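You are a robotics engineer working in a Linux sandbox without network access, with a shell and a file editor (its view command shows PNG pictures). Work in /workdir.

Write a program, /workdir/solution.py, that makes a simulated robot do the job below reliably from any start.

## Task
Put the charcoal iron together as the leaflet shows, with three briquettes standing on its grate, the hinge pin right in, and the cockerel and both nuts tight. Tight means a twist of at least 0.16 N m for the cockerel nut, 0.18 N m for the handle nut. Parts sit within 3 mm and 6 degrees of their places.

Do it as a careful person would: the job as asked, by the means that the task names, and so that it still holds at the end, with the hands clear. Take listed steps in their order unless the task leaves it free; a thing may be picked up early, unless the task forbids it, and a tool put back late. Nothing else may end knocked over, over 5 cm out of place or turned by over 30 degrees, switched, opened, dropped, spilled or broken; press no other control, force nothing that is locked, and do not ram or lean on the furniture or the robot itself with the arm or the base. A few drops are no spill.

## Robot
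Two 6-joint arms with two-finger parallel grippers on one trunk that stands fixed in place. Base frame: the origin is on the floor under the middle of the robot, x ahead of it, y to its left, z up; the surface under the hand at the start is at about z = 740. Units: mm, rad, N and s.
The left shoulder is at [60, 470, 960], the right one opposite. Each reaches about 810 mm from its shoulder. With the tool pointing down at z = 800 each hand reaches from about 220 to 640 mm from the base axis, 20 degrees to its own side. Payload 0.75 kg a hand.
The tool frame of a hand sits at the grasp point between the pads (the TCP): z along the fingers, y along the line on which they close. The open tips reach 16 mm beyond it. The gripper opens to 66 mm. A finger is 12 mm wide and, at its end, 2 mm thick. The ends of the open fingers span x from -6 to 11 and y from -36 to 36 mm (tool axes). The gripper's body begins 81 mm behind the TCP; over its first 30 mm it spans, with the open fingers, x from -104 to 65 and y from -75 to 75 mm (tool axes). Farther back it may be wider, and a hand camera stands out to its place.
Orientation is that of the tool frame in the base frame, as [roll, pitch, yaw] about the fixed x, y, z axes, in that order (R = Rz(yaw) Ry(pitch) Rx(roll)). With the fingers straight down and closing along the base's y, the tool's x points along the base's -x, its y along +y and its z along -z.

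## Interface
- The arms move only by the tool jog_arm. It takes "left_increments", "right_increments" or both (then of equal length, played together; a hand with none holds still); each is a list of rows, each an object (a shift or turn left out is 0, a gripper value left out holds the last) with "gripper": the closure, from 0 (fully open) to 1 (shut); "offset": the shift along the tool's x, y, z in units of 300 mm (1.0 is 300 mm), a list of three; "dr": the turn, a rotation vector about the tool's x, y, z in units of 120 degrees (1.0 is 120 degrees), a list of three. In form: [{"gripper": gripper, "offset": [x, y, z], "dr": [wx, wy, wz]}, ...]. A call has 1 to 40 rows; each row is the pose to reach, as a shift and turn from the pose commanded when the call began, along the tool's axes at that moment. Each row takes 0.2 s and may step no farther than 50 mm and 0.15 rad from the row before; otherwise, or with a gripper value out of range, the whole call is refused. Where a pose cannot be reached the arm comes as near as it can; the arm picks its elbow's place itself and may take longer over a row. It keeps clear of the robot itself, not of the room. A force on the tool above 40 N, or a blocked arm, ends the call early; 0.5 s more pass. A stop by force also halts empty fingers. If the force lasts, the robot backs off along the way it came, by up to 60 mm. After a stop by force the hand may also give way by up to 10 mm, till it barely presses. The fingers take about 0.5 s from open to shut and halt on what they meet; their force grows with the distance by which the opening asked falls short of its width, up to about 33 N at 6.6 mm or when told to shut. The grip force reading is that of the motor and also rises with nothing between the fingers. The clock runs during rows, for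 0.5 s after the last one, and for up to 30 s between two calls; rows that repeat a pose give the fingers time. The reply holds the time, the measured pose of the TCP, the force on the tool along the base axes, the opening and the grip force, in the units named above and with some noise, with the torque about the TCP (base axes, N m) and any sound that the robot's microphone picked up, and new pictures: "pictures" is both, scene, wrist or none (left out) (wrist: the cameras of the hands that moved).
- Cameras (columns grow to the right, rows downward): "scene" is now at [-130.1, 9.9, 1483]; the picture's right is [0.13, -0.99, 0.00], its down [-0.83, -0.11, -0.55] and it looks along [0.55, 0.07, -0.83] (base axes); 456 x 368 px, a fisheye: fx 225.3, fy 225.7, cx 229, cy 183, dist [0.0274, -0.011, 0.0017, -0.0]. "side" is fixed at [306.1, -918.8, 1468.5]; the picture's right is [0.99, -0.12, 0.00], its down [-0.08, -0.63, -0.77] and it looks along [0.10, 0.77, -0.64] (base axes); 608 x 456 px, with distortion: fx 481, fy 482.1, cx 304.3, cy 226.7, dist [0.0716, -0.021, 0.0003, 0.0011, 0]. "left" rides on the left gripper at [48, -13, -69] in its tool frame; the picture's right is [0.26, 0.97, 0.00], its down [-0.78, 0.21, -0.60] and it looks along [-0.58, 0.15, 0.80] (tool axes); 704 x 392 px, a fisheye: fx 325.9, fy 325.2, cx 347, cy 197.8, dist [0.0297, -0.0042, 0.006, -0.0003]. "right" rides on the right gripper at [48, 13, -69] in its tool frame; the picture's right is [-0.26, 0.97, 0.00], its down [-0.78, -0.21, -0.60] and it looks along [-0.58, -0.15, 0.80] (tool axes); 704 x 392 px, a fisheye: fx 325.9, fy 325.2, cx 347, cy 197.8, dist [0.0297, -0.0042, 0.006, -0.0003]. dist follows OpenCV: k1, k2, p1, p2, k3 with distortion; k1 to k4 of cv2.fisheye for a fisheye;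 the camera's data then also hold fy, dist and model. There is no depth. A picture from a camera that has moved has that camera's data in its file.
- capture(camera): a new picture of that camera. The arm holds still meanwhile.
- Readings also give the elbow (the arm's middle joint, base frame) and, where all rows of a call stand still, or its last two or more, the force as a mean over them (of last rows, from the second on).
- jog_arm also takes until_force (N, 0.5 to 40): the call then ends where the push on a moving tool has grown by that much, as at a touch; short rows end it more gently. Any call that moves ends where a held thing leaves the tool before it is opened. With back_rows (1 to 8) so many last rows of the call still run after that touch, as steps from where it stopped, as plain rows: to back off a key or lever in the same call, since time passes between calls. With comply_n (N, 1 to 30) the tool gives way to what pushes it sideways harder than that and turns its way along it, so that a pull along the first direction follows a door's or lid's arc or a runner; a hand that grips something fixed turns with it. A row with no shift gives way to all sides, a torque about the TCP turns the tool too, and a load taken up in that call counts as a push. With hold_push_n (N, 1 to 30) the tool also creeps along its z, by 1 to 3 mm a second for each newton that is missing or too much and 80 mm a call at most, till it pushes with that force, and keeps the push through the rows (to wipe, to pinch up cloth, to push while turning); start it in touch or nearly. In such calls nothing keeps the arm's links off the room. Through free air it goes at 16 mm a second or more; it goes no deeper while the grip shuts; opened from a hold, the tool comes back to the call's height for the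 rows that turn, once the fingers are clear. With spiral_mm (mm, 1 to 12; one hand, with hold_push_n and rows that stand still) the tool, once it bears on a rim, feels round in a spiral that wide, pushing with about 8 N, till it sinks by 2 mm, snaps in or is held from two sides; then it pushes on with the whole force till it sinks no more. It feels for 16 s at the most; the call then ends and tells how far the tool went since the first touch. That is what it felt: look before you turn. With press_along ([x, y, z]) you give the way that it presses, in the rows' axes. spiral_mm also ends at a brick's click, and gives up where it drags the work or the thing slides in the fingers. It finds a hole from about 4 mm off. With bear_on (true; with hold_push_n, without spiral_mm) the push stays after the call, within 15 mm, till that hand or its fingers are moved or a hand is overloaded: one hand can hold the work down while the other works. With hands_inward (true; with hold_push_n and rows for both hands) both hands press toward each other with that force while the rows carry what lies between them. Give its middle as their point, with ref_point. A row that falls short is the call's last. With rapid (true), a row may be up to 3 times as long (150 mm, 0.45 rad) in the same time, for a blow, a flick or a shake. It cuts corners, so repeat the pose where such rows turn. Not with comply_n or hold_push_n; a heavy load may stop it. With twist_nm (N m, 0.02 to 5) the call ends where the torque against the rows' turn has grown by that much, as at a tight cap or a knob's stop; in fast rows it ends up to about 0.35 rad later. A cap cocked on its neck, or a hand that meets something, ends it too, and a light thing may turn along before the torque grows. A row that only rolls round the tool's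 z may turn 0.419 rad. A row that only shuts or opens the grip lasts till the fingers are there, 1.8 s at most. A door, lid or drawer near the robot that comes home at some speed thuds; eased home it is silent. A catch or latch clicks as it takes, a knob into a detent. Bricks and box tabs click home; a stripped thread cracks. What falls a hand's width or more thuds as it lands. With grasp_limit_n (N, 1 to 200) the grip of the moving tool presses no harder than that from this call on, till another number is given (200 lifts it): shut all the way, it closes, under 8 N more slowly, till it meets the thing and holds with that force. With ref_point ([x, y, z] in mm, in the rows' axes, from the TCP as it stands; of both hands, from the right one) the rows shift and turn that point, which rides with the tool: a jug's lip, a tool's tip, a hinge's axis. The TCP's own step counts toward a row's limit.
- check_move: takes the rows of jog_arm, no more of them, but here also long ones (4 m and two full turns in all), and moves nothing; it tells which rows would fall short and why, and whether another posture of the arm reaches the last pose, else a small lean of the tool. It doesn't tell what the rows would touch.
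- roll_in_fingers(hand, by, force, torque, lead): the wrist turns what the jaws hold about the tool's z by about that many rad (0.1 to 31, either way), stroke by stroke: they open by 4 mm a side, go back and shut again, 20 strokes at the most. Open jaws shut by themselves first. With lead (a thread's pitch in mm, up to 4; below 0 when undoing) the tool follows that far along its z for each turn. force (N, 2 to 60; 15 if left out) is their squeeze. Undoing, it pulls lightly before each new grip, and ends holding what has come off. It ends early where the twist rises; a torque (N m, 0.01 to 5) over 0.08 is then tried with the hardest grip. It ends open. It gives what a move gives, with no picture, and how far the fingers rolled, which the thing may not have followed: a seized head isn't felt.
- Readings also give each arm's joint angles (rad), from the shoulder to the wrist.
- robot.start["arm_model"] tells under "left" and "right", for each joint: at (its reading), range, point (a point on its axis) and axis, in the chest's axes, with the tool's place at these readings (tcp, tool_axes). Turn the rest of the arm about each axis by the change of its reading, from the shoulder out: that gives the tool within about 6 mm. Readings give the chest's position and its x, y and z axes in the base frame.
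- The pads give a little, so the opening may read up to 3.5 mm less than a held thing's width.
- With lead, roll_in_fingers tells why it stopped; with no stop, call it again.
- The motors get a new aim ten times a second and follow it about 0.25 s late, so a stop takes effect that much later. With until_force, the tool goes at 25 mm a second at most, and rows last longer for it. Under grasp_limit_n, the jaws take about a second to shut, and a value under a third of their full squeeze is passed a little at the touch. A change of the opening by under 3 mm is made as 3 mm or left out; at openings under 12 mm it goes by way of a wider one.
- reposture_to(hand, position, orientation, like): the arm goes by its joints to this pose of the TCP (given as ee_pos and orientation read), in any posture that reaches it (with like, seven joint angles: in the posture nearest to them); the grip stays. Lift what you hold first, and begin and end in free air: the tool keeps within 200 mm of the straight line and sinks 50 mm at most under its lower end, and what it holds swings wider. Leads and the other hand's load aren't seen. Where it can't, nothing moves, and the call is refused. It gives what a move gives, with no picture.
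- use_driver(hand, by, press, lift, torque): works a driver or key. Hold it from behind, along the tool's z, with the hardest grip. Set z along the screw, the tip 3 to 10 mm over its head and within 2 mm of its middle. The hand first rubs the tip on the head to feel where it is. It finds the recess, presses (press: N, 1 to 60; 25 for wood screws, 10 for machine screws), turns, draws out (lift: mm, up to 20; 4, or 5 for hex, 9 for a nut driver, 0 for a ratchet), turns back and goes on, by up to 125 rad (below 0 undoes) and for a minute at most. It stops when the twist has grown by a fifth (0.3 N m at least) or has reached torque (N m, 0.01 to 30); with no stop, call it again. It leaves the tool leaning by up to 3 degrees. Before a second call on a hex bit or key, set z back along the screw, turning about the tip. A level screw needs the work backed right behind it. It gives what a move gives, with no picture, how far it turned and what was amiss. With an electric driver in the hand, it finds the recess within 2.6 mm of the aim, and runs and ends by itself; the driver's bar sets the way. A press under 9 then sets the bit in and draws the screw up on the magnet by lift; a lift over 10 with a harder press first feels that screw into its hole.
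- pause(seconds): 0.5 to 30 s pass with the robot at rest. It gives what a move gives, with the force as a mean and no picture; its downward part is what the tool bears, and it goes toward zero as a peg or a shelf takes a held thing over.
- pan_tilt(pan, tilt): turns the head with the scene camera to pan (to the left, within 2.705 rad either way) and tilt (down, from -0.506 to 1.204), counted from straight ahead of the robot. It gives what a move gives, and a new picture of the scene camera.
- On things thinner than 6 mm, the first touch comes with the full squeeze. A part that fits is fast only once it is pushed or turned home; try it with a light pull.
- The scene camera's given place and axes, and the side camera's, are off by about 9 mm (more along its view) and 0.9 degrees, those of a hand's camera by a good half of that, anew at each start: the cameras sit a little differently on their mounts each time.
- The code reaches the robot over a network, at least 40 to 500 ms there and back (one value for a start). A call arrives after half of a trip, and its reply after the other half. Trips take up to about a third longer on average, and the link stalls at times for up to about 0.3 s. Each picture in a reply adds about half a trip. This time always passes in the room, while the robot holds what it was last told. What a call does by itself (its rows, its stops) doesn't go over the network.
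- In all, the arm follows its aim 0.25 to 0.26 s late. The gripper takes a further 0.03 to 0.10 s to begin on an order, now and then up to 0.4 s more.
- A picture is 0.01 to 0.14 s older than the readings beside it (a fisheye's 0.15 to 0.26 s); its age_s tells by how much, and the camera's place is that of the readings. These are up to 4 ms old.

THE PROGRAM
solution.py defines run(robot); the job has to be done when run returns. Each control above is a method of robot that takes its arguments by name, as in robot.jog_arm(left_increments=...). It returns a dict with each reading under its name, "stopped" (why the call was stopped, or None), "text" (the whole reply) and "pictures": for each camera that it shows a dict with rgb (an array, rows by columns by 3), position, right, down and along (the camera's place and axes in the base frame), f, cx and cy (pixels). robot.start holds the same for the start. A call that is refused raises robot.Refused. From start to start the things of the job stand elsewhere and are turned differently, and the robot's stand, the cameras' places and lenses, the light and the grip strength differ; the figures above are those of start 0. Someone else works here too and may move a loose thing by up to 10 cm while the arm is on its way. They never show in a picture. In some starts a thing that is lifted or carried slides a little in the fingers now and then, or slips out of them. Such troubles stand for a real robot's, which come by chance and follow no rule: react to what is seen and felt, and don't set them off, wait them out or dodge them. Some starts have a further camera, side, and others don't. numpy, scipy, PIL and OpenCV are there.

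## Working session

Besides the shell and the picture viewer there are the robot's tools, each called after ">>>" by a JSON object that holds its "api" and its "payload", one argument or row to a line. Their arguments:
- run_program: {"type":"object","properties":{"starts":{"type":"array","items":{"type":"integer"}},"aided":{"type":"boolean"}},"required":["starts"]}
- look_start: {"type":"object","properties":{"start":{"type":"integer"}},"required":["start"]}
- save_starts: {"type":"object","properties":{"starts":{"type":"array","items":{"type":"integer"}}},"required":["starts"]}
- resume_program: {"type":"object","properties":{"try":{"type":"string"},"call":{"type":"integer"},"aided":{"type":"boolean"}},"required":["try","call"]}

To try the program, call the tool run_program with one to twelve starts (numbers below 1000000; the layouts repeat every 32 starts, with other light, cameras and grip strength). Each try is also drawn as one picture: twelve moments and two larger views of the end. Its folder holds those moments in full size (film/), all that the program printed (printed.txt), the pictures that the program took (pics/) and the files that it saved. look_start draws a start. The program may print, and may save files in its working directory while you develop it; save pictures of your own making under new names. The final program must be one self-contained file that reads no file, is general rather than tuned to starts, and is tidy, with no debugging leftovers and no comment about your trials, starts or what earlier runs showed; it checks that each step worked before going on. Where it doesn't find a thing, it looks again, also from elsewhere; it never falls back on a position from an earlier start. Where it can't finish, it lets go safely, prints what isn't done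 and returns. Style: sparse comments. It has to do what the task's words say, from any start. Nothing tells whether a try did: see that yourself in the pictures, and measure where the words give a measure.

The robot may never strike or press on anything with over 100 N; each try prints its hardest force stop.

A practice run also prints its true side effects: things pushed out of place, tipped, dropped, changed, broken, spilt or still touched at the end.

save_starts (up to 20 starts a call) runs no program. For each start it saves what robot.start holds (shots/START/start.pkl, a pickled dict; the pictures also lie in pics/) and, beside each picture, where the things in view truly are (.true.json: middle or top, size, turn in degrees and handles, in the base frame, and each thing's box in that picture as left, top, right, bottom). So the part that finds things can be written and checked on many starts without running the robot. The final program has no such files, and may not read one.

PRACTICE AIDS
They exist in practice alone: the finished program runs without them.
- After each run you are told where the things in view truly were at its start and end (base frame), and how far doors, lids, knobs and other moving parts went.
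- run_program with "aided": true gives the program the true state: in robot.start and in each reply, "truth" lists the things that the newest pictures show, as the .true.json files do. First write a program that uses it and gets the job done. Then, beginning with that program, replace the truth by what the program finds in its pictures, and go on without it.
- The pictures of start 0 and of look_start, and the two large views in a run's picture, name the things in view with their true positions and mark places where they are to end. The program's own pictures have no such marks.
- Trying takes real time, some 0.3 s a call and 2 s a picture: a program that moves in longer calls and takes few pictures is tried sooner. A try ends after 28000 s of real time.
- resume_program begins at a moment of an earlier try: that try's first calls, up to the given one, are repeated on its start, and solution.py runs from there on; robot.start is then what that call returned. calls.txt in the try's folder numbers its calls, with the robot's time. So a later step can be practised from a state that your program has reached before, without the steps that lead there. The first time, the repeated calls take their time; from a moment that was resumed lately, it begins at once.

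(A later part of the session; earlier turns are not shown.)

```bash
cd /workdir; cat src/e_arm.py src/g_kinds.py
```

```text
# The arms. Their six joints are the waist, shoulder, elbow, forearm roll, wrist pitch and wrist roll.

LOW = np.array([-1.9, -1.815, 0.035, -3.054, 0.15, -3.054])
HIGH = np.array([1.9, 1.2217, 3.1067, 3.054, 2.199, 3.054])
# With these limits the left elbow stays under the shelf on the wall
STOOPED = np.r_[LOW[0], 0.04, LOW[2:]]
PARKED = np.array([0.1, 0.14, 1.35, 0, 1.95, 0])
UPPER_ARM, CRANK, FOREARM, HAND = np.hypot(300, 59.55), np.arctan2(59.55, 300), 300.0, 199.8
OPEN = 66.0
DOWN = turn(Y, 180)
PAD = shift(3.4, 0, 10)
DRAG = np.array([0.08, 0.2, 0.18, 0.1, 0.13, 0.14]) * DEG


def shoulder(side):
    return np.array([60.0, -470.0 * side, 960.0])


def forward(side, q):
    a = np.moveaxis(np.asarray(q), -1, 0) / DEG
    return (frame(shoulder(side)) @ turn(Z, side * a[0]) @ turn(Y, a[1]) @ shift(59.55, 0, 300) @ turn(Y, a[2] - 90)
            @ shift(FOREARM) @ turn(X, side * a[3]) @ turn(Y, a[4]) @ turn(X, side * a[5]) @ shift(HAND) @ turn(Y, 90))


def span(weight):
    """How far the wrist may go from the shoulder. Farther out, a load makes the joints' friction read as a blow."""
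    return UPPER_ARM + FOREARM - 6 - 150 * weight ** 2


def inverse(side, T, weight=0.0):
    """The joints for tool poses, and how far (rad) they are from a limit, negative beyond it."""
    w = T[..., :3, 3] - T[..., :3, 2] * HAND - shoulder(side)
    waist, r = np.arctan2(w[..., 1], w[..., 0]), np.hypot(w[..., 0], w[..., 1])
    spare = span(weight) - norm(w, axis=-1)
    d = np.clip(norm(w, axis=-1), 30, UPPER_ARM + FOREARM - 3)
    rise = np.arctan2(r, w[..., 2])
    upper = rise - np.arccos((UPPER_ARM ** 2 + d * d - FOREARM ** 2) / (2 * UPPER_ARM * d))
    pitch = np.arctan2(UPPER_ARM * np.cos(upper) - d * np.cos(rise), d * np.sin(rise) - UPPER_ARM * np.sin(upper))
    M = turn(Y, -pitch / DEG) @ turn(Z, -waist / DEG) @ T @ turn(Y, -90)
    q = np.stack([side * waist, upper - CRANK, pitch + np.pi / 2 - upper + CRANK,
                  side * np.arctan2(M[..., 1, 0], -M[..., 2, 0]), np.arccos(np.clip(M[..., 0, 0], -1, 1)),
                  side * np.arctan2(M[..., 0, 1], M[..., 0, 2])], -1)
    return q, np.minimum(np.minimum(q - LOW, HIGH - q).min(-1), spare / 100)


def forearm(side, T):
    """Points along the forearm's axis for tool poses."""
    q = inverse(side, T)[0] / DEG
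    elbow = carry(frame(shoulder(side)) @ turn(Z, side * q[:, 0]) @ turn(Y, q[:, 1]), [59.55, 0, 300])
    return np.linspace(carry(T, -HAND * Z), elbow, 20, axis=1)


def drawn_in(side, T, weight):
    """Tool poses, shifted level toward the shoulder as far as it takes to keep the arm well bent."""
    w = T[..., :3, 3] - T[..., :3, 2] * HAND - shoulder(side)
    excess = norm(w[..., :2], axis=-1) - np.sqrt(np.maximum((span(weight) - 12) ** 2 - w[..., 2] ** 2, 1))
    return frame(-np.maximum(excess, 0)[..., None] * unit(w * [1, 1, 0])) @ T


def attitude(yaw=0.0, lean=0.0, toward=0.0):
    """A tool that points down, turned by yaw and then leant so that its fingers point toward a heading."""
    return turn(Z, toward) @ turn(Y, -np.asarray(lean)) @ turn(Z, np.asarray(yaw) - toward) @ DOWN


def eased(n):
    t = np.arange(1, n + 1) / n
    return t - 0.4 * np.sin(2 * np.pi * t) / (2 * np.pi)


class Arm:
    """One arm. Its joints truly stand at the readings plus the offsets, which the filter finds."""

    def __init__(self, robot, name, slot):
        self.robot, self.name, self.side = robot, name, 1 if name == "right" else -1
        self.slot, self.mount_slot = slice(slot, slot + 6), slice(slot + 6, slot + 12)
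        self.low = LOW if name == "right" else STOOPED
        self.offsets, self.sense, self.drag = np.zeros(6), np.zeros(6), DRAG.copy()
        self.doubt = np.diag(np.r_[np.zeros(6), 0.3 * DRAG] ** 2)
        self.held, self.width, self.opening, self.halted = None, 0.0, OPEN, False
        self.unlearn()
        self.take(robot.start)
        self.lose_step()
        self.read_at_picture = self.read
        self.mount = inv(self.reading) @ camera_pose(robot.start["pictures"][name])

    def take(self, reply):
        def value(key):
            return np.array(reply[f"{self.name}_{key}"])

        self.reply = reply
        self.reading = frame(value("ee_pos"), Rotation.from_euler("xyz", value("orientation")).as_matrix())
        self.read = inverse(self.side, self.reading)[0]
        self.gap, self.force = float(value("finger_gap")), value("wrist_force")
        return reply

    @property
    def joints(self):
        return self.read + self.offsets

    @property
    def pose(self):
        return forward(self.side, self.joints)

    @property
    def elbow(self):
        return np.array(self.reply[self.name + "_elbow"])

    @property
    def weight(self):
        return self.held.kind.weight if self.held else 0.0

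    @property
    def emptied(self):
        """Whether the fingers have lost what they held."""
        return bool(self.held) and self.gap < min(self.width - 3, 3)

    @property
    def wrist(self):
        """The roll that the tool was last sent to, in degrees."""
        return self.side * self.goal[5] / DEG

    @property
    def goal(self):
        """The joints that the arm was last sent to."""
        return self.target + self.offsets

    def jacobian(self, q):
        return untwist(inv(forward(self.side, q)) @ forward(self.side, q + 1e-5 * np.eye(6))).T / 1e-5

    def solve(self, T, weight=0.0):
        q, slack = inverse(self.side, T, weight)
        return q, np.minimum(slack, np.minimum(q - self.offsets - self.low, HIGH - q + self.offsets).min(-1))

    def lags(self, q):
        """How far the soft joints come to rest from their aims: by weight and, either way, by friction."""
        reach = norm((carry(forward(self.side, q), -110 * Z) - shoulder(self.side))[..., :2], axis=-1)
        elbow = UPPER_ARM * np.sin(q[..., 1] + CRANK)
        own = np.stack([reach + 0.8 * elbow, reach - elbow], -1) @ np.eye(6)[1:3] * DEG / 600
        load = np.stack([reach, reach - elbow], -1) @ np.eye(6)[1:3] * self.weight * DEG / 400
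        return self.sag + own + load, self.drag + abs(own + 0.3 * load) * [0, 0.5, 0.25, 0, 0, 0]

    def play(self, path, opening=None, rest=0, pictures="none", **options):
        """Runs through a path of joints, aiming past them by their lag, and lets the arm rest for some rows."""
        aims, place, targets = [self.aim], self.read, np.asarray(path) - self.offsets
        self.sense = np.zeros(6)
        for self.target, sag, drag in zip(targets, *self.lags(targets)):
            moving = abs(self.target - place) > 0.04 * DEG
            self.sense = np.where(moving, np.sign(self.target - place), self.sense)
            place = np.where(moving, self.target, place)
            aim = np.where(self.sense != 0, self.target - sag + self.sense * drag, aims[-1])
            aim = np.clip(aim, LOW - 0.05 * np.eye(6)[4], HIGH)
            move = untwist(inv(forward(self.side, aims[-1])) @ forward(self.side, aim))
            aims += list(np.linspace(aims[-1], aim, int(max(norm(move[:3]) / 46, norm(move[3:]) / 0.112)) + 2)[1:])
        while len(aims) > 1:
            T, self.aim, aims = forward(self.side, aims[:23]), aims[:23][-1], aims[22:]
            last = len(aims) < 2
            self.send(inv(T[0]) @ T[1:], opening, rest * last, pictures=pictures if last else "none", **options)
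            if self.halted:
                break

    def send(self, moves, opening=None, rest=0, **options):
        rows = [{"offset": (s[:3] / 300).tolist(), "dr": (s[3:] / (120 * DEG)).tolist()} for s in untwist(moves)]
        rows += rows[-1:] * rest
        if opening is not None:
            self.opening = opening
            rows = [dict(row, gripper=1 - opening / OPEN) for row in rows]
        reply = self.take(self.robot.jog_arm(**{self.name + "_increments": rows}, **options))
        self.halted = bool(reply["stopped"]) or "out of reach" in reply["text"]
        if self.halted or {"hold_push_n", "comply_n"} & set(options):
            self.lose_step()
        return reply

    def lose_step(self):
        """A call that ends early or gives way leaves the commanded pose known only roughly."""
        self.target, self.aim, self.in_step = self.read, self.read - self.lags(self.read)[0], False

    def regain_step(self):
        if self.in_step:
            return
        self.aim = np.clip(self.read - self.lags(self.read)[0], LOW + 0.02, HIGH - 0.02)
        T = forward(self.side, self.aim)
        self.take(self.robot.reposture_to(
            hand=self.name, position=T[:3, 3].tolist(), like=np.insert(self.aim, 2, 0).tolist(),
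            orientation=Rotation.from_matrix(T[:3, :3]).as_euler("xyz").tolist()))
        self.target, self.in_step = self.read, True

    def unlearn(self):
        """The sag changes with the posture and the load."""
        self.sag = np.zeros(6)
        self.doubt[:6] = self.doubt[:, :6] = 0
        self.doubt[:6, :6] = np.diag((np.array([0.1, 0.3, 0.35, 0.2, 0.3, 0.2]) * DEG) ** 2)

    def between(self, a, b, step, straight=False):
        """Joints on the way from a to b, near enough to one another to be rows."""
        T = forward(self.side, a + np.outer(np.linspace(0, 1, 11), b - a))
        moves = untwist(inv(T[:-1]) @ T[1:])
        t = eased(int(14 * max(norm(moves[:, :3], axis=1).max() / step, norm(moves[:, 3:], axis=1).max() / 0.105)) + 1)
        if straight and abs(b - a).max() < 1:
            return inverse(self.side, blend(T[0], T[-1], t))[0]
        return a + np.outer(t, b - a)

    def glide(self, T, step=12, opening=None, rest=2, **options):
        """Moves the tool in a straight line."""
        start = forward(self.side, self.goal)
        move = untwist(inv(start) @ T)
        n = int(max(norm(move[:3]) / step, norm(move[3:]) / 0.08)) + 1
        self.play(self.solve(blend(start, T, np.arange(1, n + 1) / n))[0], opening, rest, **options)

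    def roll(self, degrees, pace=23, rest=2, **options):
        """Turns the last joint alone, by so many degrees a row."""
        n = int(abs(degrees) / pace) + 1
        change = self.side * degrees * DEG * np.eye(6)[5]
        self.aim, self.target = self.aim + change, self.target + change
        self.send(turn(Z, degrees * np.arange(1, n + 1) / n), rest=rest, **options)

    def miss(self, point=PAD):
        """How far a point of the tool is from where it was sent, in the robot's axes."""
        return (forward(self.side, self.goal) @ point - self.pose @ point)[:3, 3]

    def tune(self):
        """Learns the joints' sag and drag from where the last move, a free one, has ended."""
        moved = self.sense != 0
        J = self.jacobian(self.joints)
        back = np.linalg.inv(J)
        noise = back @ spread(0.3, 0.08) @ back.T + np.eye(6) * (0.04 * DEG) ** 2
        H = np.c_[np.eye(6), -np.diag(self.sense)][moved]
        self.doubt[:6, :6] += 0.3 * noise + np.diag((np.array([0, 0.03, 0.03, 0, 0, 0]) * DEG) ** 2)
        gain = np.linalg.solve(H @ self.doubt @ H.T + noise[moved][:, moved], H @ self.doubt).T
        change = gain @ (self.read - self.target)[moved]
        self.sag, self.drag = self.sag + change[:6], np.maximum(self.drag + change[6:], 0)
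        self.doubt -= gain @ H @ self.doubt
        self.sense = np.zeros(6)

    def grip(self, opening, **options):
        """Moves the fingers alone."""
        self.opening = opening
        return self.take(self.robot.jog_arm(**{self.name + "_increments": [{"gripper": 1 - opening / OPEN}]}, **options))


# How the parts lie and how they are held

class Grip:
    """The tool's pose T in a part's frame. Only a final grip suits the assembly; the others serve to move the part.

    A grip that skims goes on down from T till the fingertips touch what the part lies on.
    """

    def __init__(self, T, width, final=True, cost=0.0, pads=PAD, skims=False):
        self.T, self.width, self.final, self.cost, self.pads, self.skims = T, width, final, cost, pads, skims
        self.opening, self.release = min(round(width) + 10, OPEN), round(width) + 5


def pinch(point, width, pitches, depths=(10,), across=0, roll=0, final=None, flips=(0, 180), axial=False, cost=0.0):
    """Grips that close along a part's y axis, turned by across or roll, and are pitched about that line.

    The point lies so deep in the fingers, whose tips are at 16. The pitches in final suit the assembly.
    """
    pads = [shift(0 if axial else 3.4, 0, depth) for depth in depths]
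    return [Grip(frame(point) @ turn(X, roll) @ turn(Z, across) @ turn(Y, pitch) @ DOWN @ turn(Z, flip) @ inv(P), width,
                 final is None or pitch in final, cost + 0.15 * (P[2, 3] - depths[0]), P, P[2, 3] > 16)
            for pitch in pitches for flip in flips for P in pads]


def spins(step, over=False):
    return [turn(X, flip) @ turn(Z, yaw) for flip in (0, 180)[:1 + over] for yaw in range(0, 360, step)]


def wall_grips():
    leans = range(-45, 46, 15)
    grips = [pinch((WALL / 2, 0, RIM - 9), WALL, leans, (7,), 90)]
    for s in BOTH:
        grips.append(pinch((-12, s * 38, 87), 7.5, leans, (7,), cost=0.2))
        for x in (31.5, 73.5, 115.5, 149):
            slope = heading(np.array([2, half_width(x + 1) - half_width(x - 1)]))
            grips.append(pinch((x, s * (half_width(x) - WALL / 2), RIM - 9), WALL, leans, (7,), s * slope))
    return grips


def sleeve_kind(name, length):
    return Kind(name, sleeve_shape(length), STEEL, [(UPRIGHT, 1), (turn(X, 90), 180)], 2, spins(15, True),
                [pinch((0, 0, length - 9), 16.2, (0, 15, 30, 45), final=(0, 15)),
                 pinch((0, 0, length - 9), 16.2, (45, 60, 90), (13,), final=())])


UPRIGHT = np.eye(4)
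LEANS = (0, -15, 15, -30, 30, -42, 42)
BODY = Kind("body", body_shape(), IRON, [(UPRIGHT, 360)], grips=wall_grips())
COVER = Kind("lid", lid_shape(), IRON, [(UPRIGHT, 360)], grips=[pinch((72.5, 0, 12), 17.8, [0], [12], flips=[180])], weight=0.6)
LUMP = Grip(shift(z=RIM) @ COVER.grips[0].T, COVER.grips[0].width, pads=COVER.grips[0].pads)
GRATE = Kind("grate", grate_shape(), IRON, [(UPRIGHT, 360)], grips=[
    pinch((77.5, 0, 46), 51.9, LEANS, (6,), 90), pinch((101.7, 0, 46), 25.2, LEANS, (6,), final=(), cost=1.5)], weight=0.35)
BRIQUETTE = Kind("briquette", briquette_shape(), IRON, [(UPRIGHT, 60), (turn(X, 90), 180)], 3, spins(60, True), [
    pinch((0, 0, 36), 32.9, (0, 15, 30, 45), (8,)), pinch((0, 0, 30), 38, (45, 90), (7,), 90, final=(), cost=1)], 15)
SHUTTER = Kind("shutter", shutter_shape(), BRASS, [(UPRIGHT, 360)], grips=[
    pinch((40, 0, 8.7), 17.6, (25, 35, 45), (12.8,)), pinch((40, 0, 8.7), 17.6, (0, -20, -40), (12.8,), final=()),
    pinch((40, 0, 9.3), 11.3, (0, -25, 25, -45, 45), (12.8,), 90, final=(), cost=0.5),
    pinch((40, 0, 9.3), 20.4, (-46, -38, 38, 46), (12.8,), 45, final=(), cost=2),
    pinch((40, 0, 9.3), 20.4, (-46, -38, 38, 46), (12.8,), -45, final=(), cost=2),
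    pinch((23, 0, 1.3), 41.6, (0,), (15.2,), final=(), cost=2)])
PIN = Kind("hinge pin", pin_shape(), BRASS, [(turn(Y, 90), 360)], 1, spins(15), [
    pinch((0, 0, 4.5), 16, [90], (10.5, 12), flips=[180]), pinch((0, 0, 7), 16, (105, 120), (10.5, 12), flips=[180]),
    pinch((0, 0, 7.5), 16, (60, 90, 120), (10.5, 12), final=())])
COCKEREL = Kind("cockerel", cockerel_shape(), BRASS, [(UPRIGHT, 360), (turn(X, 100), 360), (turn(X, -100), 360)], grips=[
    pinch((0, 0, 33), 7, (0,), (12,), axial=True), pinch((0, 0, 30), 7, (-25, 25), final=()),
    pinch((1.3, 0, 33), 35.5, (-130, -100, -75, -60, -52, 52, 60, 75, 100, 130), (12, 14), 90, final=()),
    pinch((0, 0, 4), 25, (-125, -100, -75, 75, 100, 125), (11,), 90, final=(), cost=2)])
SHORT_SLEEVE, LONG_SLEEVE = sleeve_kind("short sleeve", SHORT), sleeve_kind("long sleeve", LONG)
SHIELD = Kind("shield", shield_shape(), BRASS, [(shift(z=18), 180), (UPRIGHT, 180)], 1, spins(180, True), [
    pinch((0, 0, 1), 54, (0, 15, 30, 40), (11,)),
    *(pinch((x, 0, 1), 54, (0, -15, 15, -28, 28, -40, 40), (12,), cost=-x / 16) for x in (-12, -24, -35, -46)),
    *(pinch((x, 0, 1), 54, (0, -15, 15), (19,), cost=4 - x / 16) for x in (0, -20))])
HANDLE = Kind("handle", handle_shape(), RED, [(UPRIGHT, 180)], 1, spins(180, True), [
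    pinch((0, 0, 11.5), 23.2, (0, 15, 30, 42), (8, 10), final=(0, 15, 30)),
    pinch((-58, 0, 11.5), 23, (0, 25, -25, -40, -50), (8,), final=(), cost=1),
    pinch((-58, 0, 11.5), 23, (-40, -50), (8,), roll=90, final=(), cost=1),
    *(pinch((x, 0, 11.5), 23, (36, 44, 52), (8,), roll=90, final=(), cost=1) for x in (-18, 0, 18))],
    tumbles=[(turn(Y, 90), 180), (turn(X, 90), 180)])
NUT = Kind("nut", nut_shape(), BRASS, [(UPRIGHT, 1)], 2, spins(15), [
    pinch((0, 0, 10), 25.9, (0,), (8.5,), flips=(0,), axial=True), pinch((0, 0, 10), 25.9, (15, 30, 42), final=()),
    pinch((0, 0, 8), 25.9, (132, 139), (13,), final=())],
    tumbles=[(turn(X, 90), 360), (turn(X, 48), 360), (turn(X, 180), 1)])
BOARD = Kind("board", board_shape(), WOOD, [(UPRIGHT, 360)])
STAND = Kind("stand", stand_shape(), WOOD, [(UPRIGHT, 180)])
LEAFLET = Kind("leaflet", leaflet_shape(), BARE, [])
FAMILIES = [[BODY, COVER, GRATE], [BOARD], [SHIELD], [BRIQUETTE], [HANDLE], [PIN, COCKEREL, SHUTTER, NUT],
            [SHORT_SLEEVE, LONG_SLEEVE]]
FIXED = (BOARD, STAND, LEAFLET)
DEBUG = False


class Step:
    """A step of the leaflet.

    The part begins to mate at entry mm from its seat along way_out, with its point tip, and is let go at drop mm.
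    Each row of swerve is such a distance, a shift along the iron and a tilt about the tip. After each stride the hand
    checks that the part has followed.
    """

    def __init__(self, kind, seat, entry, way_out=Z, drop=0.0, tip=(0, 0, 0), swerve=((0, 0, 0),), stride=10):
        self.kind, self.seat, self.entry, self.way_out, self.drop, self.tip = kind, seat, entry, way_out, drop, frame(tip)
        self.swerve, self.stride = np.transpose(swerve), stride
        self.way = np.array([self.pose(out) for out in np.linspace(drop, entry + 25, int(entry / 20) + 3)])

    @property
    def number(self):
        return STEPS.index(self)

    def pose(self, out):
        ahead, tilt = (np.interp(out, self.swerve[0], row) for row in self.swerve[1:])
        return frame(out * self.way_out + ahead * X) @ self.seat @ self.tip @ turn(Y, tilt) @ inv(self.tip)


def on_studs(kind, height, xs=STUDS, drop=0.0):
    return [Step(kind, shift(x, 0, RIM + height), STUD_TOP - height, drop=drop, stride=18 if len(xs) == 1 else 30) for x in xs]


STEPS = [Step(SHUTTER, shift(-0.4, 0, 16.5) @ turn(Y, -90), 30,
              swerve=[(5, 0, 0), (15, 1, 0), (25, 2.2, -3), (33, 2.2, -3), (42, -3, -3), (55, -9, -3)]),
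         Step(GRATE, shift(5, 0, FLOOR), RIM - FLOOR - 5.9, tip=(80, 0, 6)),
         *(Step(BRIQUETTE, shift(5 + x, 0, FLOOR + 9.5) @ turn(Z, 30), 48, stride=20) for x in BAYS[::-1]),
         Step(COVER, shift(0.4, 0, RIM), 20.5, tip=(72, 0, 0), stride=3,
              swerve=[(1, 0, 0), (7, -1, -2.5), (12, -1.2, -2.5), (15.5, 2.5, -2.5)]),
         Step(PIN, shift(HINGE_X, -LUG - 16, HINGE_Z) @ turn(X, -90), 88, -Y, tip=(0, 0, 100)),
         Step(COCKEREL, shift(FRONT_STUD, 0, RIM + LID), FRONT_TOP - RIM - LID),
         *on_studs(SHORT_SLEEVE, LID, drop=6), *on_studs(SHIELD, LID + SHORT, [np.mean(STUDS)], 10),
         *on_studs(LONG_SLEEVE, LID + SHORT + 2), *on_studs(HANDLE, LID + SHORT + 2 + LONG, [np.mean(STUDS)]),
         *on_studs(NUT, LID + SHORT + 2 + LONG + 23)]
COVER_STEP, SHIELD_STEP = map([step.kind for step in STEPS].index, (COVER, SHIELD))
ELBOW_ROOM = np.array([(-50, -170, 0), (30, -170, 0), (240, -50, 0), (240, 50, 0), (120, 80, 0), (-50, 70, 0)])
WIDE_BERTH = np.c_[mirrored([-130, 130, 330], [160, 170, 110]), np.zeros(6)]
# Degrees a stroke, how high over the seat the nut is gripped, and the hand's lift and opening to turn back
STROKES = {COCKEREL: (180, 1.5, 28, 25), NUT: (296, 3, 5, 34)}
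WIND = 148  # the wrist's roll at the end of a stroke
TWIST = 0.24  # N m
```

```bash
cd /workdir; cat src/j_hands.py src/h_shop.py
```

```text
# Taking parts and putting them down

class Hands(Planner):
    def glide(self, arm, T, step=12, **options):
        arm.regain_step()
        arm.glide(T, step, **options)
        self.require_free(arm)

    def rise(self, arm, height, rest=3, pictures="wrist"):
        arm.regain_step()
        self.glide(arm, shift(z=height) @ forward(arm.side, arm.goal), 11, rest=rest, pictures=pictures)

    def spread_for(self, arm, thing, grip, tool):
        """How wide the fingers may stand round a thing."""
        gaps = self.gaps(arm, LIFTS @ tool, grip.opening, skip=[thing])
        return grip.opening if min(gap.min() for key, gap in gaps.items() if key) > 1.5 else grip.release

    def reach(self, thing, arm, grip, same):
        """Brings the open fingers round a thing."""
        def aim(height=0):
            return shift(z=height) @ thing.pose @ same @ grip.T

        first = FIRST_LOOK[0] @ aim() @ FIRST_LOOK[1]
        self.failures[arm, grip] += 0.7
        self.travel(arm, first, OPEN if self.room(arm, first[None], OPEN)[0] > 5 else grip.opening)
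        if not self.look(arm, thing):
            self.lose(thing.root)
            raise Trouble(f"the {thing.kind.name} is not where it was")
        for height in (28, 12):
            opening = self.spread_for(arm, thing, grip, aim())
            if arm.solve(LIFTS @ aim())[1].min() < 0 or self.room(arm, LIFTS @ aim(), opening, skip=[thing]).min() < -0.8:
                raise Trouble(f"there is no room to grip the {thing.kind.name}")
            arm.tune()
            self.glide(arm, aim(height), 20, opening=opening, rest=3, pictures="wrist")
            self.look(arm, thing, only=True)
            if thing not in self.last_view.seen and thing.root.kind is not BODY and self.failures[arm, grip] < 1:
                self.rise(arm, 40, pictures="none")
                raise Trouble(f"the {thing.kind.name} seems to have moved")
        for height in (4, 0):
            arm.tune()
            self.glide(arm, aim(height), 5)
        TRACE(self, 'reached', arm, arm.miss(grip.pads))
        miss = arm.miss(grip.pads)
        if norm(miss - max(miss[2], 0) / 2 * Z) > 3.5:
            self.rise(arm, 30)
            raise Trouble(f"the fingers did not get round the {thing.kind.name}")
        if grip.skims:
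            self.bear(arm, aim(), PAD, Z, (3, 5, 7, 9))

    def close(self, arm, kind, grip):
        arm.grip(0, grasp_limit_n=kind.squeeze)
        TRACE(self, 'close', arm, grip)
        if not -4.5 < arm.gap - grip.width < 3:
            arm.grip(max(grip.opening, min(arm.gap + 6, OPEN)))
            self.rise(arm, 30)
            raise Trouble(f"the {kind.name} was not gripped well")

    def grasp(self, thing, arm, grip, same):
        self.reach(thing, arm, grip, same)
        self.close(arm, thing.kind, grip)
        pads = same @ grip.T @ grip.pads
        off = untwist(inv(arm.pose @ grip.pads) @ thing.pose @ pads) * [1, 0, 1, 0, 1, 0]
        play = ((0.7, 0.15, 0.7), (0.5, 1, 0.12)) if thing.kind is COVER else ((0.7, 0.3, 0.7), (1, 2, 1))
        self.put(thing, arm, grip.pads @ twist(off) @ inv(pads), *play)
        arm.held, arm.width, thing.grip, thing.pads, thing.fumbles = thing, arm.gap, grip, pads, 0

    def take(self, thing, link):
        self.grasp(thing, link.arm, link.grip, link.same)
        self.rise(link.arm, 55)
        self.inspect(link.arm)
        self.failures[link.arm, link.grip] -= 0.7

    def inspect(self, arm, *wanted, only=False):
        """Looks at what the hand holds, and at other things."""
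        if arm.emptied:
            raise Trouble(f"the {arm.held.kind.name} slipped out")
        return self.look(arm, *wanted, only=only)

    def bear(self, arm, aim, point, way_out, depths=(1, 3.5, 6, 8.5, 11)):
        """Moves on in small steps till the load bears on something, and tells how far short of the aim that is."""
        short = np.inf
        for depth in depths:
            self.glide(arm, frame(-depth * way_out) @ aim, 4)
            before, short = short, (arm.pose @ point - aim @ point)[:3, 3] @ way_out
            if before - short < 1 and short + depth > 1.8:
                break
        TRACE(self, 'bear', arm, short, arm.miss(point))
        return short

    def let_go(self, arm, opening, way_out):
        """Takes the push off what the hand holds and opens the fingers."""
        push = min(arm.miss() @ way_out + 1, 0)
        self.glide(arm, frame(-push * way_out) @ forward(arm.side, arm.goal), 4, rest=1)
        arm.grip(opening)
        arm.held = None

    def set_down(self, thing, pose):
        arm = thing.parent

        def aim(height=0):
            return shift(z=height) @ pose @ inv(thing.local)

        self.travel(arm, aim(40))
        self.inspect(arm)
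        if min(gap[0] for key, gap in self.gaps(arm, aim()[None], thing.grip.release, thing).items() if key) < -1:
            self.shunned.append(carry(pose, thing.shape.corners))
            raise Trouble(f"the place for the {thing.kind.name} is taken")
        for height in (14, 5):
            arm.tune()
            self.glide(arm, aim(height))
        if not -15 < self.bear(arm, aim(), PAD, Z, np.arange(1, 20, 2.5)) < 7:
            self.shunned.append(carry(pose, thing.shape.corners))
            self.rise(arm, 50)
            raise Trouble(f"the {thing.kind.name} did not come down on the table")
        rest = frame((arm.pose @ thing.local - pose)[:3, 3] * [1, 1, 0]) @ pose
        self.let_go(arm, self.spread_for(arm, thing, thing.grip, aim()), Z)
        self.put(thing, None, rest, (2, 2, 0.4), (0.3, 0.3, 3))
        self.rise(arm, 50)
        if not self.look(arm, thing):
            self.lose(thing)

    def rake(self, thing):
        """Hooks the nearer end of a long thing with the shut fingers, and swings it toward the arm."""
        arm = self.arms[int(thing.centre[1] < 0)]
        inward = unit((shoulder(arm.side) - thing.centre) * [1, 1, 0])
        yaw, lean = mesh(range(0, 360, 90), range(15, 48, 4))
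        tools = attitude(heading(-inward) + yaw, lean, heading(-inward)) @ shift(-3.4, 0, -16)
        for height in (60, 20, 0):
            along, across = (axis * np.sign(axis @ inward) for axis in thing.pose[:3, :2].T)
            tip = thing.centre + (thing.shape.half[0] - 18) * along - (thing.shape.half[1] + 12) * across - 6 * Z
            ways = frame(tip + [60 * Z, 0 * Z, 55 * across, 55 * across + 50 * Z])[:, None] @ tools
            free = np.min([self.room(arm, T, 0, skip=[thing]) for T in ways], 0) > 2
            best = (free & (arm.solve(ways)[1].min(0) > 0.02)).argmax()
            if not free[best] or arm.solve(ways[:, best])[1].min() < 0.02:
                raise Trouble(f"the {thing.kind.name} is out of reach")
            if height == 60:
                self.travel(arm, ways[0, best], 0)
                self.look(arm, thing)
                tools = tools[best, None]
            else:
                arm.tune()
                self.glide(arm, shift(z=height) @ ways[1, 0])
        self.glide(arm, ways[2, 0], 6)
        self.glide(arm, frame(-6 * across) @ ways[2, 0])
        self.rise(arm, 50)
        self.lose(thing)

    def drag(self, body, move):
        arm, grip = move.arm, move.grip
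        path = inv(body.pose) @ move.path
        top = self.lidded() or body
        self.reach(top, arm, grip, inv(top.pose) @ body.pose)
        self.close(arm, BODY, grip)
        hold = inv(body.pose) @ forward(arm.side, arm.goal)
        tools = np.concatenate([[body.pose], body.pose @ path]) @ hold
        tools = np.concatenate([blend(a, b, [0.5, 1]) for a, b in zip(tools, tools[1:])])
        arm.play(arm.solve(tools)[0], rest=2)
        for _ in range(2):
            TRACE(self, 'drag', arm)
            lag = (tools[-1] - arm.pose)[:3, 3] * [1, 1, 0]
            if not arm.halted and 5 < norm(lag) and norm(arm.miss() + lag) < 75:
                arm.glide(frame(lag) @ forward(arm.side, arm.goal), 7)
        T = arm.pose @ inv(hold)
        point = carry(hold, grip.pads[:3, 3]) * [1, 1, 0]
        T = shift(*carry(T, point)[:2], TABLE) @ turn(Z, heading(T[:, 0])) @ frame(-point)
        self.put(body, None, T, (3, 3, 0.4), (0.2, 0.2, 0.5))
        A = adjoint(frame(point))
        self.P[body.slot, body.slot] += A @ spread(0, (0, 0, 7)) @ A.T
        arm.glide(T @ hold, 7)
        arm.grip(grip.opening + 6)
        self.rise(arm, 60)
        seen = self.look(arm, top)
        self.travel(arm, next(self.outlooks(arm, top.pose[:3] @ np.r_[FOOTING, 1], 240), arm.pose), OPEN)
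        if not self.look(arm, top) and not seen:
            self.lose(body)
        TRACE(self, 'dragged', body, move, T)
        self.failures[arm, grip] -= 0.7


# Moving the hands among the things, and looking at them

MARGIN = 3  # kept free round the gripper's body, where that can be done


def separation(a, A, pitch, b, B):
    """The gap between shape a at each of the poses A and shape b at B."""
    T = inv(B) @ A
    gap = b.distance(carry(T, a.centre[None])) - a.radius
    near = gap < 25
    if near.any():
        gap[near] = np.minimum(b.distance(carry(T[near], a.skin(pitch))), a.distance(carry(inv(T[near]), b.corners)))
    return gap


class Shop(World):
    def __init__(self, robot):
        super().__init__(robot)
        self.parked, self.last_view, self.lost, self.margin = set(), None, [], MARGIN

    def gaps(self, arm, tools, opening, load=None, skip=(), leeway=0):
        """The room that a hand, its load and its forearm have at each pose, by obstacle; None is the table and the walls."""
        parts = [(finger_shape(round(opening)), tools, 5, 0), (palm_shape(arm.side), tools, 14, self.margin)]
        if load:
            parts.append((load.shape, tools @ load.local, 7, 0))
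        obstacles = {t: (t.shape, t.pose) for t in self.things if t is not load and t not in skip}
        obstacles.update({shape: (shape, T) for shape, T in [(PLATFORM, np.eye(4)), *self.screens]})
        gaps = {key: np.min([separation(a, A, pitch, *obstacle) - margin for a, A, pitch, margin in parts], 0)
                for key, obstacle in obstacles.items()}
        limb = forearm(arm.side, tools)
        for thing in self.things:
            if thing in gaps and thing.centre[2] + thing.shape.radius > limb[..., 2].min() - 60:
                gaps[thing] = np.minimum(gaps[thing], thing.shape.distance(carry(inv(thing.pose), limb), 60) - 35)
        corners = np.concatenate([carry(A, a.corners) for a, A, *_ in parts], 1)
        gaps[None] = (np.minimum(corners - self.bounds[0], self.bounds[1] - corners) + leeway * Y).min((1, 2))
        return gaps

    def room(self, *hand, **options):
        return np.min(list(self.gaps(*hand, **options).values()), 0)

    def route(self, arm, end, opening):
        """The joints along a free way up, across and down."""
        def room(path):
            return self.room(arm, forward(arm.side, path), opening, arm.held, leeway=20).min()

        start, step = arm.goal, 32 if arm.held else 42
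        ends = forward(arm.side, [start, end])
        first, last = np.minimum([room([start]), room([end])], 4) - 1
        best = -12, None
        for detour in ([], [PARKED]):
            for level in (0, 820, 860, 900, 950, 1000, 1060):
                lifts = np.maximum(level - ends[:, 2, 3], 0)
                raised = drawn_in(arm.side, shift(z=lifts) @ ends, arm.weight)
                raised = arm.solve(np.where(lifts[:, None, None] > 0, raised, ends))[0]
                a, b = (np.clip(q, arm.low + arm.offsets, HIGH + arm.offsets) if abs(q - p).max() < 1.5 else p
                        for q, p in zip(raised, (start, end)))
                corners = [a, *detour, b]
                up, down = arm.between(start, a, step, True), arm.between(b, end, step, True)
                across = np.concatenate([[a], *(arm.between(*leg, step) for leg in zip(corners, corners[1:]))])
                spare = min(room(up) - first, room(down) - last, room(across) - 15)
                best = max(best, (spare, [*up, *across[1:], *down]), key=lambda option: option[0])
                if spare >= 0:
                    return best[1]
            if best[0] > -5:
                break
        if best[1] is None:
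            raise Trouble("no free way for the hand")
        return best[1]

    def go(self, arm, T, opening=None, **options):
        arm.regain_step()
        arm.unlearn()
        arm.play(self.route(arm, arm.solve(T)[0], arm.gap if arm.held else max(arm.opening, opening or 0)), opening, **options)
        self.require_free(arm)

    def other(self, arm):
        return self.arms[arm.side < 0]

    def require_free(self, arm):
        if arm.halted:
            raise Trouble(f"the {arm.name} arm was halted: {arm.reply['stopped'] or 'out of reach'}")

    def park(self, arm):
        if arm not in self.parked:
            self.go(arm, forward(arm.side, PARKED))
            self.parked.add(arm)

    def come_in(self):
        """Brings in the hands that start far out. An upper arm that leans back first turns away from the wall's shelf."""
        for arm in self.arms[::-1]:
            arm.regain_step()
            leaning = arm.read[1] < min(arm.low[1] - 0.1, 0)
            corners = [arm.goal, *([np.r_[1.05, q[1:]] for q in (arm.goal, PARKED)] if leaning else [PARKED])]
            if leaning or arm.side > 0 or arm.pose[1, 3] > 440:
                arm.play(np.concatenate([arm.between(*leg, 38) for leg in zip(corners, corners[1:])]))
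        self.parked.add(self.arms[1])

    def travel(self, arm, T, opening=None):
        """Takes a hand to a pose for a look, with the other one out of the way."""
        self.park(self.other(arm))
        self.parked.discard(arm)
        self.go(arm, T, opening, rest=3, pictures="wrist")

    def snap(self, arm):
        if arm.name not in arm.reply["pictures"]:
            arm.play([arm.goal], rest=2, pictures="wrist")
        moved = abs(arm.read - arm.read_at_picture).sum()
        self.P[arm.slot, arm.slot] += np.eye(6) * (0.08 * DEG) ** 2 * (moved + 0.03)
        self.last_view = self.open_view(arm)
        arm.read_at_picture, arm.reply = arm.read, dict(arm.reply, pictures={})
        return self.last_view

    def look(self, arm, *wanted, only=False):
        """Updates all that shows in a new picture, and tells whether the wanted things are seen in it."""
        view = self.snap(arm)
        eye = self.camera(view)[:3, 3]
        for thing in sorted(self.things, key=lambda t: norm(t.centre - eye) / t.shape.radius):
            if not only and thing.kind is not LEAFLET and thing not in wanted and thing is not arm.held:
                fit = self.match(view, thing)
                plain = fit.share > 0.7 and fit.count > 70 and thing.parent is None
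                thing.misses = 0 if fit.good else thing.misses + plain
        seen = [self.spot(view, thing) for thing in wanted if thing is not arm.held]
        if arm.held:
            seen.append(self.spot(view, arm.held) or arm.held not in wanted)
        for thing in [t for t in self.things if t.misses > 1 and t.kind not in FIXED]:
            self.lose(thing)
        TRACE(self, 'look', view, wanted, seen)
        return all(seen)

    def spot(self, view, thing):
        """Fits a thing that matters now, also if it has shifted somewhat."""
        held = isinstance(thing.parent, Arm)
        self.unsettle(thing, 0.2, 0.4 if held else 0.2)
        before = self.remember()
        near = self.match(view, thing)
        if near.good and near.score > 0.6 and near.doubt < 8:
            return True
        after, seen = self.remember(), near.good and near.score > 0.38
        needed = max(0 if held else 0.42, near.score * (near.doubt < 20) + 0.08)
        middle = frame(thing.root.centre)
        for i, yaw in enumerate((0, 0, -18, 18) if thing.kind in (BODY, COVER) and not held else (0,)):
            self.restore(before)
            thing.root.local = middle @ turn(Z, yaw) @ inv(middle) @ thing.root.local
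            self.unsettle(thing, 5 if held else 18 if i else 7, 11)
            far = self.match(view, thing)
            if far.good and far.score > max(needed, 0.58 * (i > 0)):
                after, seen, needed = self.remember(), True, far.score
            if seen and not i:
                break
        self.restore(after)
        return seen

    def lose(self, thing):
        TRACE(self, 'lost', thing)
        if isinstance(thing.parent, Arm):
            thing.parent.held = None
        if thing.parent:
            self.fallen.add(thing.kind)
        self.lost.append((thing.kind, thing.pose))
        self.things.remove(thing)
        thing.parent, thing.local = None, shift(z=-1e4)

    def visible(self, view, T, thing):
        """How many pixels of a thing's outline a picture like this one would show from the tool pose T."""
        arm = view.arm
        back = inv(T @ arm.mount)
        others = [(t.shape, T @ t.local if t is arm.held else t.pose) for t in self.things if t is not thing] + self.screens
        others = [(s, back @ U) for s, U in others if overlap(s, back @ U, thing.shape, back @ thing.pose)]
        return 8 * view.edges_of(thing.shape, back @ thing.pose, others, 8).rim.sum()

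    def outlooks(self, arm, point, distance, earlier=(), slant=0):
        """Free tool poses, best first, from which the camera sees a point at a slant, unlike the earlier pictures."""
        yaw, lean, toward, farther = mesh(np.arange(-180, 180, 20), [10, 24, 38], np.arange(0, 360, 45), [1, 1.3, 1.7])
        R = attitude(yaw, lean, toward)
        camera = R @ arm.mount
        sight = camera[:, :3, :3] @ unit(np.array([0, -0.08, 1]))
        T = frame(point - (distance * farther)[:, None] * sight - camera[:, :3, 3], R[:, :3, :3])
        q, slack = arm.solve(T)
        cost = 4 * (1 - np.cos((angle(sight, -Z) - slant) * DEG)) + 1.5 * farther
        cost += 0.25 * norm(q - arm.joints, axis=1) + 0.01 / np.maximum(slack, 0.01)
        for view in earlier:
            cost += 0.6 * np.exp(-norm(q - view.read, axis=1) ** 2 / 0.5) * (view.arm is arm)
            cost += np.exp(-norm((T @ arm.mount - self.camera(view))[:, :3, 3], axis=1) / 60)
        order = [i for i in np.argsort(cost) if slack[i] > 0.1]
        for i in range(0, len(order), 40):
            batch = T[order[i:i + 40]]
            yield from batch[self.room(arm, batch, OPEN, arm.held) > 20]

    def glance(self, point, distance, views, arm=None, slant=0):
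        """Adds a picture of a place to the views. While a tall thing is missing, the hands keep above its height."""
        arm = arm or self.arms[int(point[1] < 0)]
        self.screens = [(CANOPY, np.eye(4))] if self.things and {BODY, COVER} & set(self.missing()) else []
        T = next(self.outlooks(arm, np.r_[point[:2], TABLE], distance, views, slant), None)
        if T is not None:
            self.travel(arm, T, None if arm.held else OPEN)
            views.append(self.snap(arm))
        self.screens = []

    def examine(self, thing):
        """Takes a close look at a thing and what is around it."""
        arm = self.arms[int(thing.centre[1] < 0)]
        self.travel(arm, next(self.outlooks(arm, thing.centre, 180), arm.pose), OPEN)
        if not self.look(arm, thing):
            self.lose(thing)

    def missing(self):
        return [kind for family in FAMILIES for kind in family if len(self.all(kind)) < kind.count]

    def survey(self, distance, aside=0):
        """Pictures of the whole table."""
        views = []
        for arm in self.arms:
            for x, y in ((340, 470), (600, 480), (620, 260), (360, 250), (340, 30), (540, -10), (470, 140)):
                self.glance(np.array([x + aside, -arm.side * (y + aside)]), distance, views, arm)
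        return views

    def identify(self, views, patience=1):
        for family in FAMILIES:
            self.discover(family, views, patience)
            for shield in self.all(SHIELD):
                if shield.parent is None and shield.centre[2] > TABLE + 13 and not self.all(STAND):
                    self.add(STAND, shift(*shield.centre[:2], TABLE) @ turn(Z, heading(shield.pose[:, 0])), (2, 2, 0.3), (0.2, 0.2, 2))
        TRACE(self, 'identify', views)

    def first_survey(self):
        self.come_in()
        views = self.survey(340)
        for family in FAMILIES[:2]:
            self.discover(family, views)
        self.map_room(views)
        self.identify(views)
        self.identify(views, 2)
        if self.missing():
            self.identify(views + self.survey(250, 40), 2)

    def landings(self, kind, pose):
        """Poses in which a thing may have stayed on top of others, or leaning on them, after a fall from about a pose."""
        middle, found = frame(carry(pose, kind.shape.centre)), []
        for tilt, yaw in product([np.eye(4), *turn(X, [-15, 15]), *turn(Y, [-15, 15])], turn(Z, [-12, 0, 12])):
            T = shift(z=np.arange(30, TABLE - middle[2, 3], -2)) @ middle @ tilt @ yaw @ inv(middle) @ pose
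            T = T[carry(T, kind.shape.corners)[..., 2].min(1) > TABLE - 2]
            touches = np.any([separation(kind.shape, T, 7, t.shape, t.pose) < 0 for t in self.things], 0)
            found += list(T[touches][:7:6])
        return found

    def find_among(self, kind, poses, point, views):
        """Adds a thing if the pictures bear out one of these groups of poses."""
        rating, guess = self.best_of(self.guesses([(kind, group) for group in poses], point, views), views)
        TRACE(self, 'among', kind.name, rating * 100, guess and guess[1][2, :3])
        return self.try_guess(*guess, views) if rating > LIKELY else None

    def scrutinize(self, thing):
        """Decides from near by how a thing has come to lie."""
        kind, point, views = thing.kind, thing.centre, []
        for _ in range(2):
            self.glance(point, 125 + kind.shape.radius, views, slant=35)
        self.things.remove(thing)
        if not self.find_among(kind, [*self.lying(kind, point), self.landings(kind, thing.pose)], point, views):
            self.things.append(thing)

    def recover_lost(self):
        """Looks for the things that were not where they had been, first around there."""
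        known = list(self.things)
        for kind, pose in self.lost:
            point, views = carry(pose, kind.shape.centre), [self.last_view]
            for distance, dx, dy in ((280, 0, 0), (330, 0, 0), (250, 70, 70), (250, -70, -70), (250, 70, -70), (250, -70, 70)):
                if self.missing():
                    self.glance(point[:2] + [dx, dy], distance, views)
                    for thing in self.things:
                        if thing.kind is not LEAFLET:
                            self.match(views[-1], thing)
                    self.identify(views[-3:])
                if len(views) > 3 and kind in self.fallen and kind in self.missing():
                    self.find_among(kind, [self.landings(kind, pose)], point, views[1:])
        self.lost = []
        for thing in [t for t in self.things if t.kind in self.fallen and t not in known]:
            self.scrutinize(thing)

    def need(self, kind):
        """A loose thing of this kind."""
        for attempt in range(3):
            self.recover_lost()
            loose = [t for t in self.all(kind) if not isinstance(t.parent, Thing)]
            if loose:
                return min(loose, key=lambda t: (t.parent is None, norm(t.centre - [350, 0, TABLE])))
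            if attempt < 2:
                self.fallen.add(kind)
                self.identify(self.survey(300 - 70 * attempt, 60 * attempt - 30), 3)
        raise Trouble(f"the {kind.name} was not found")
```

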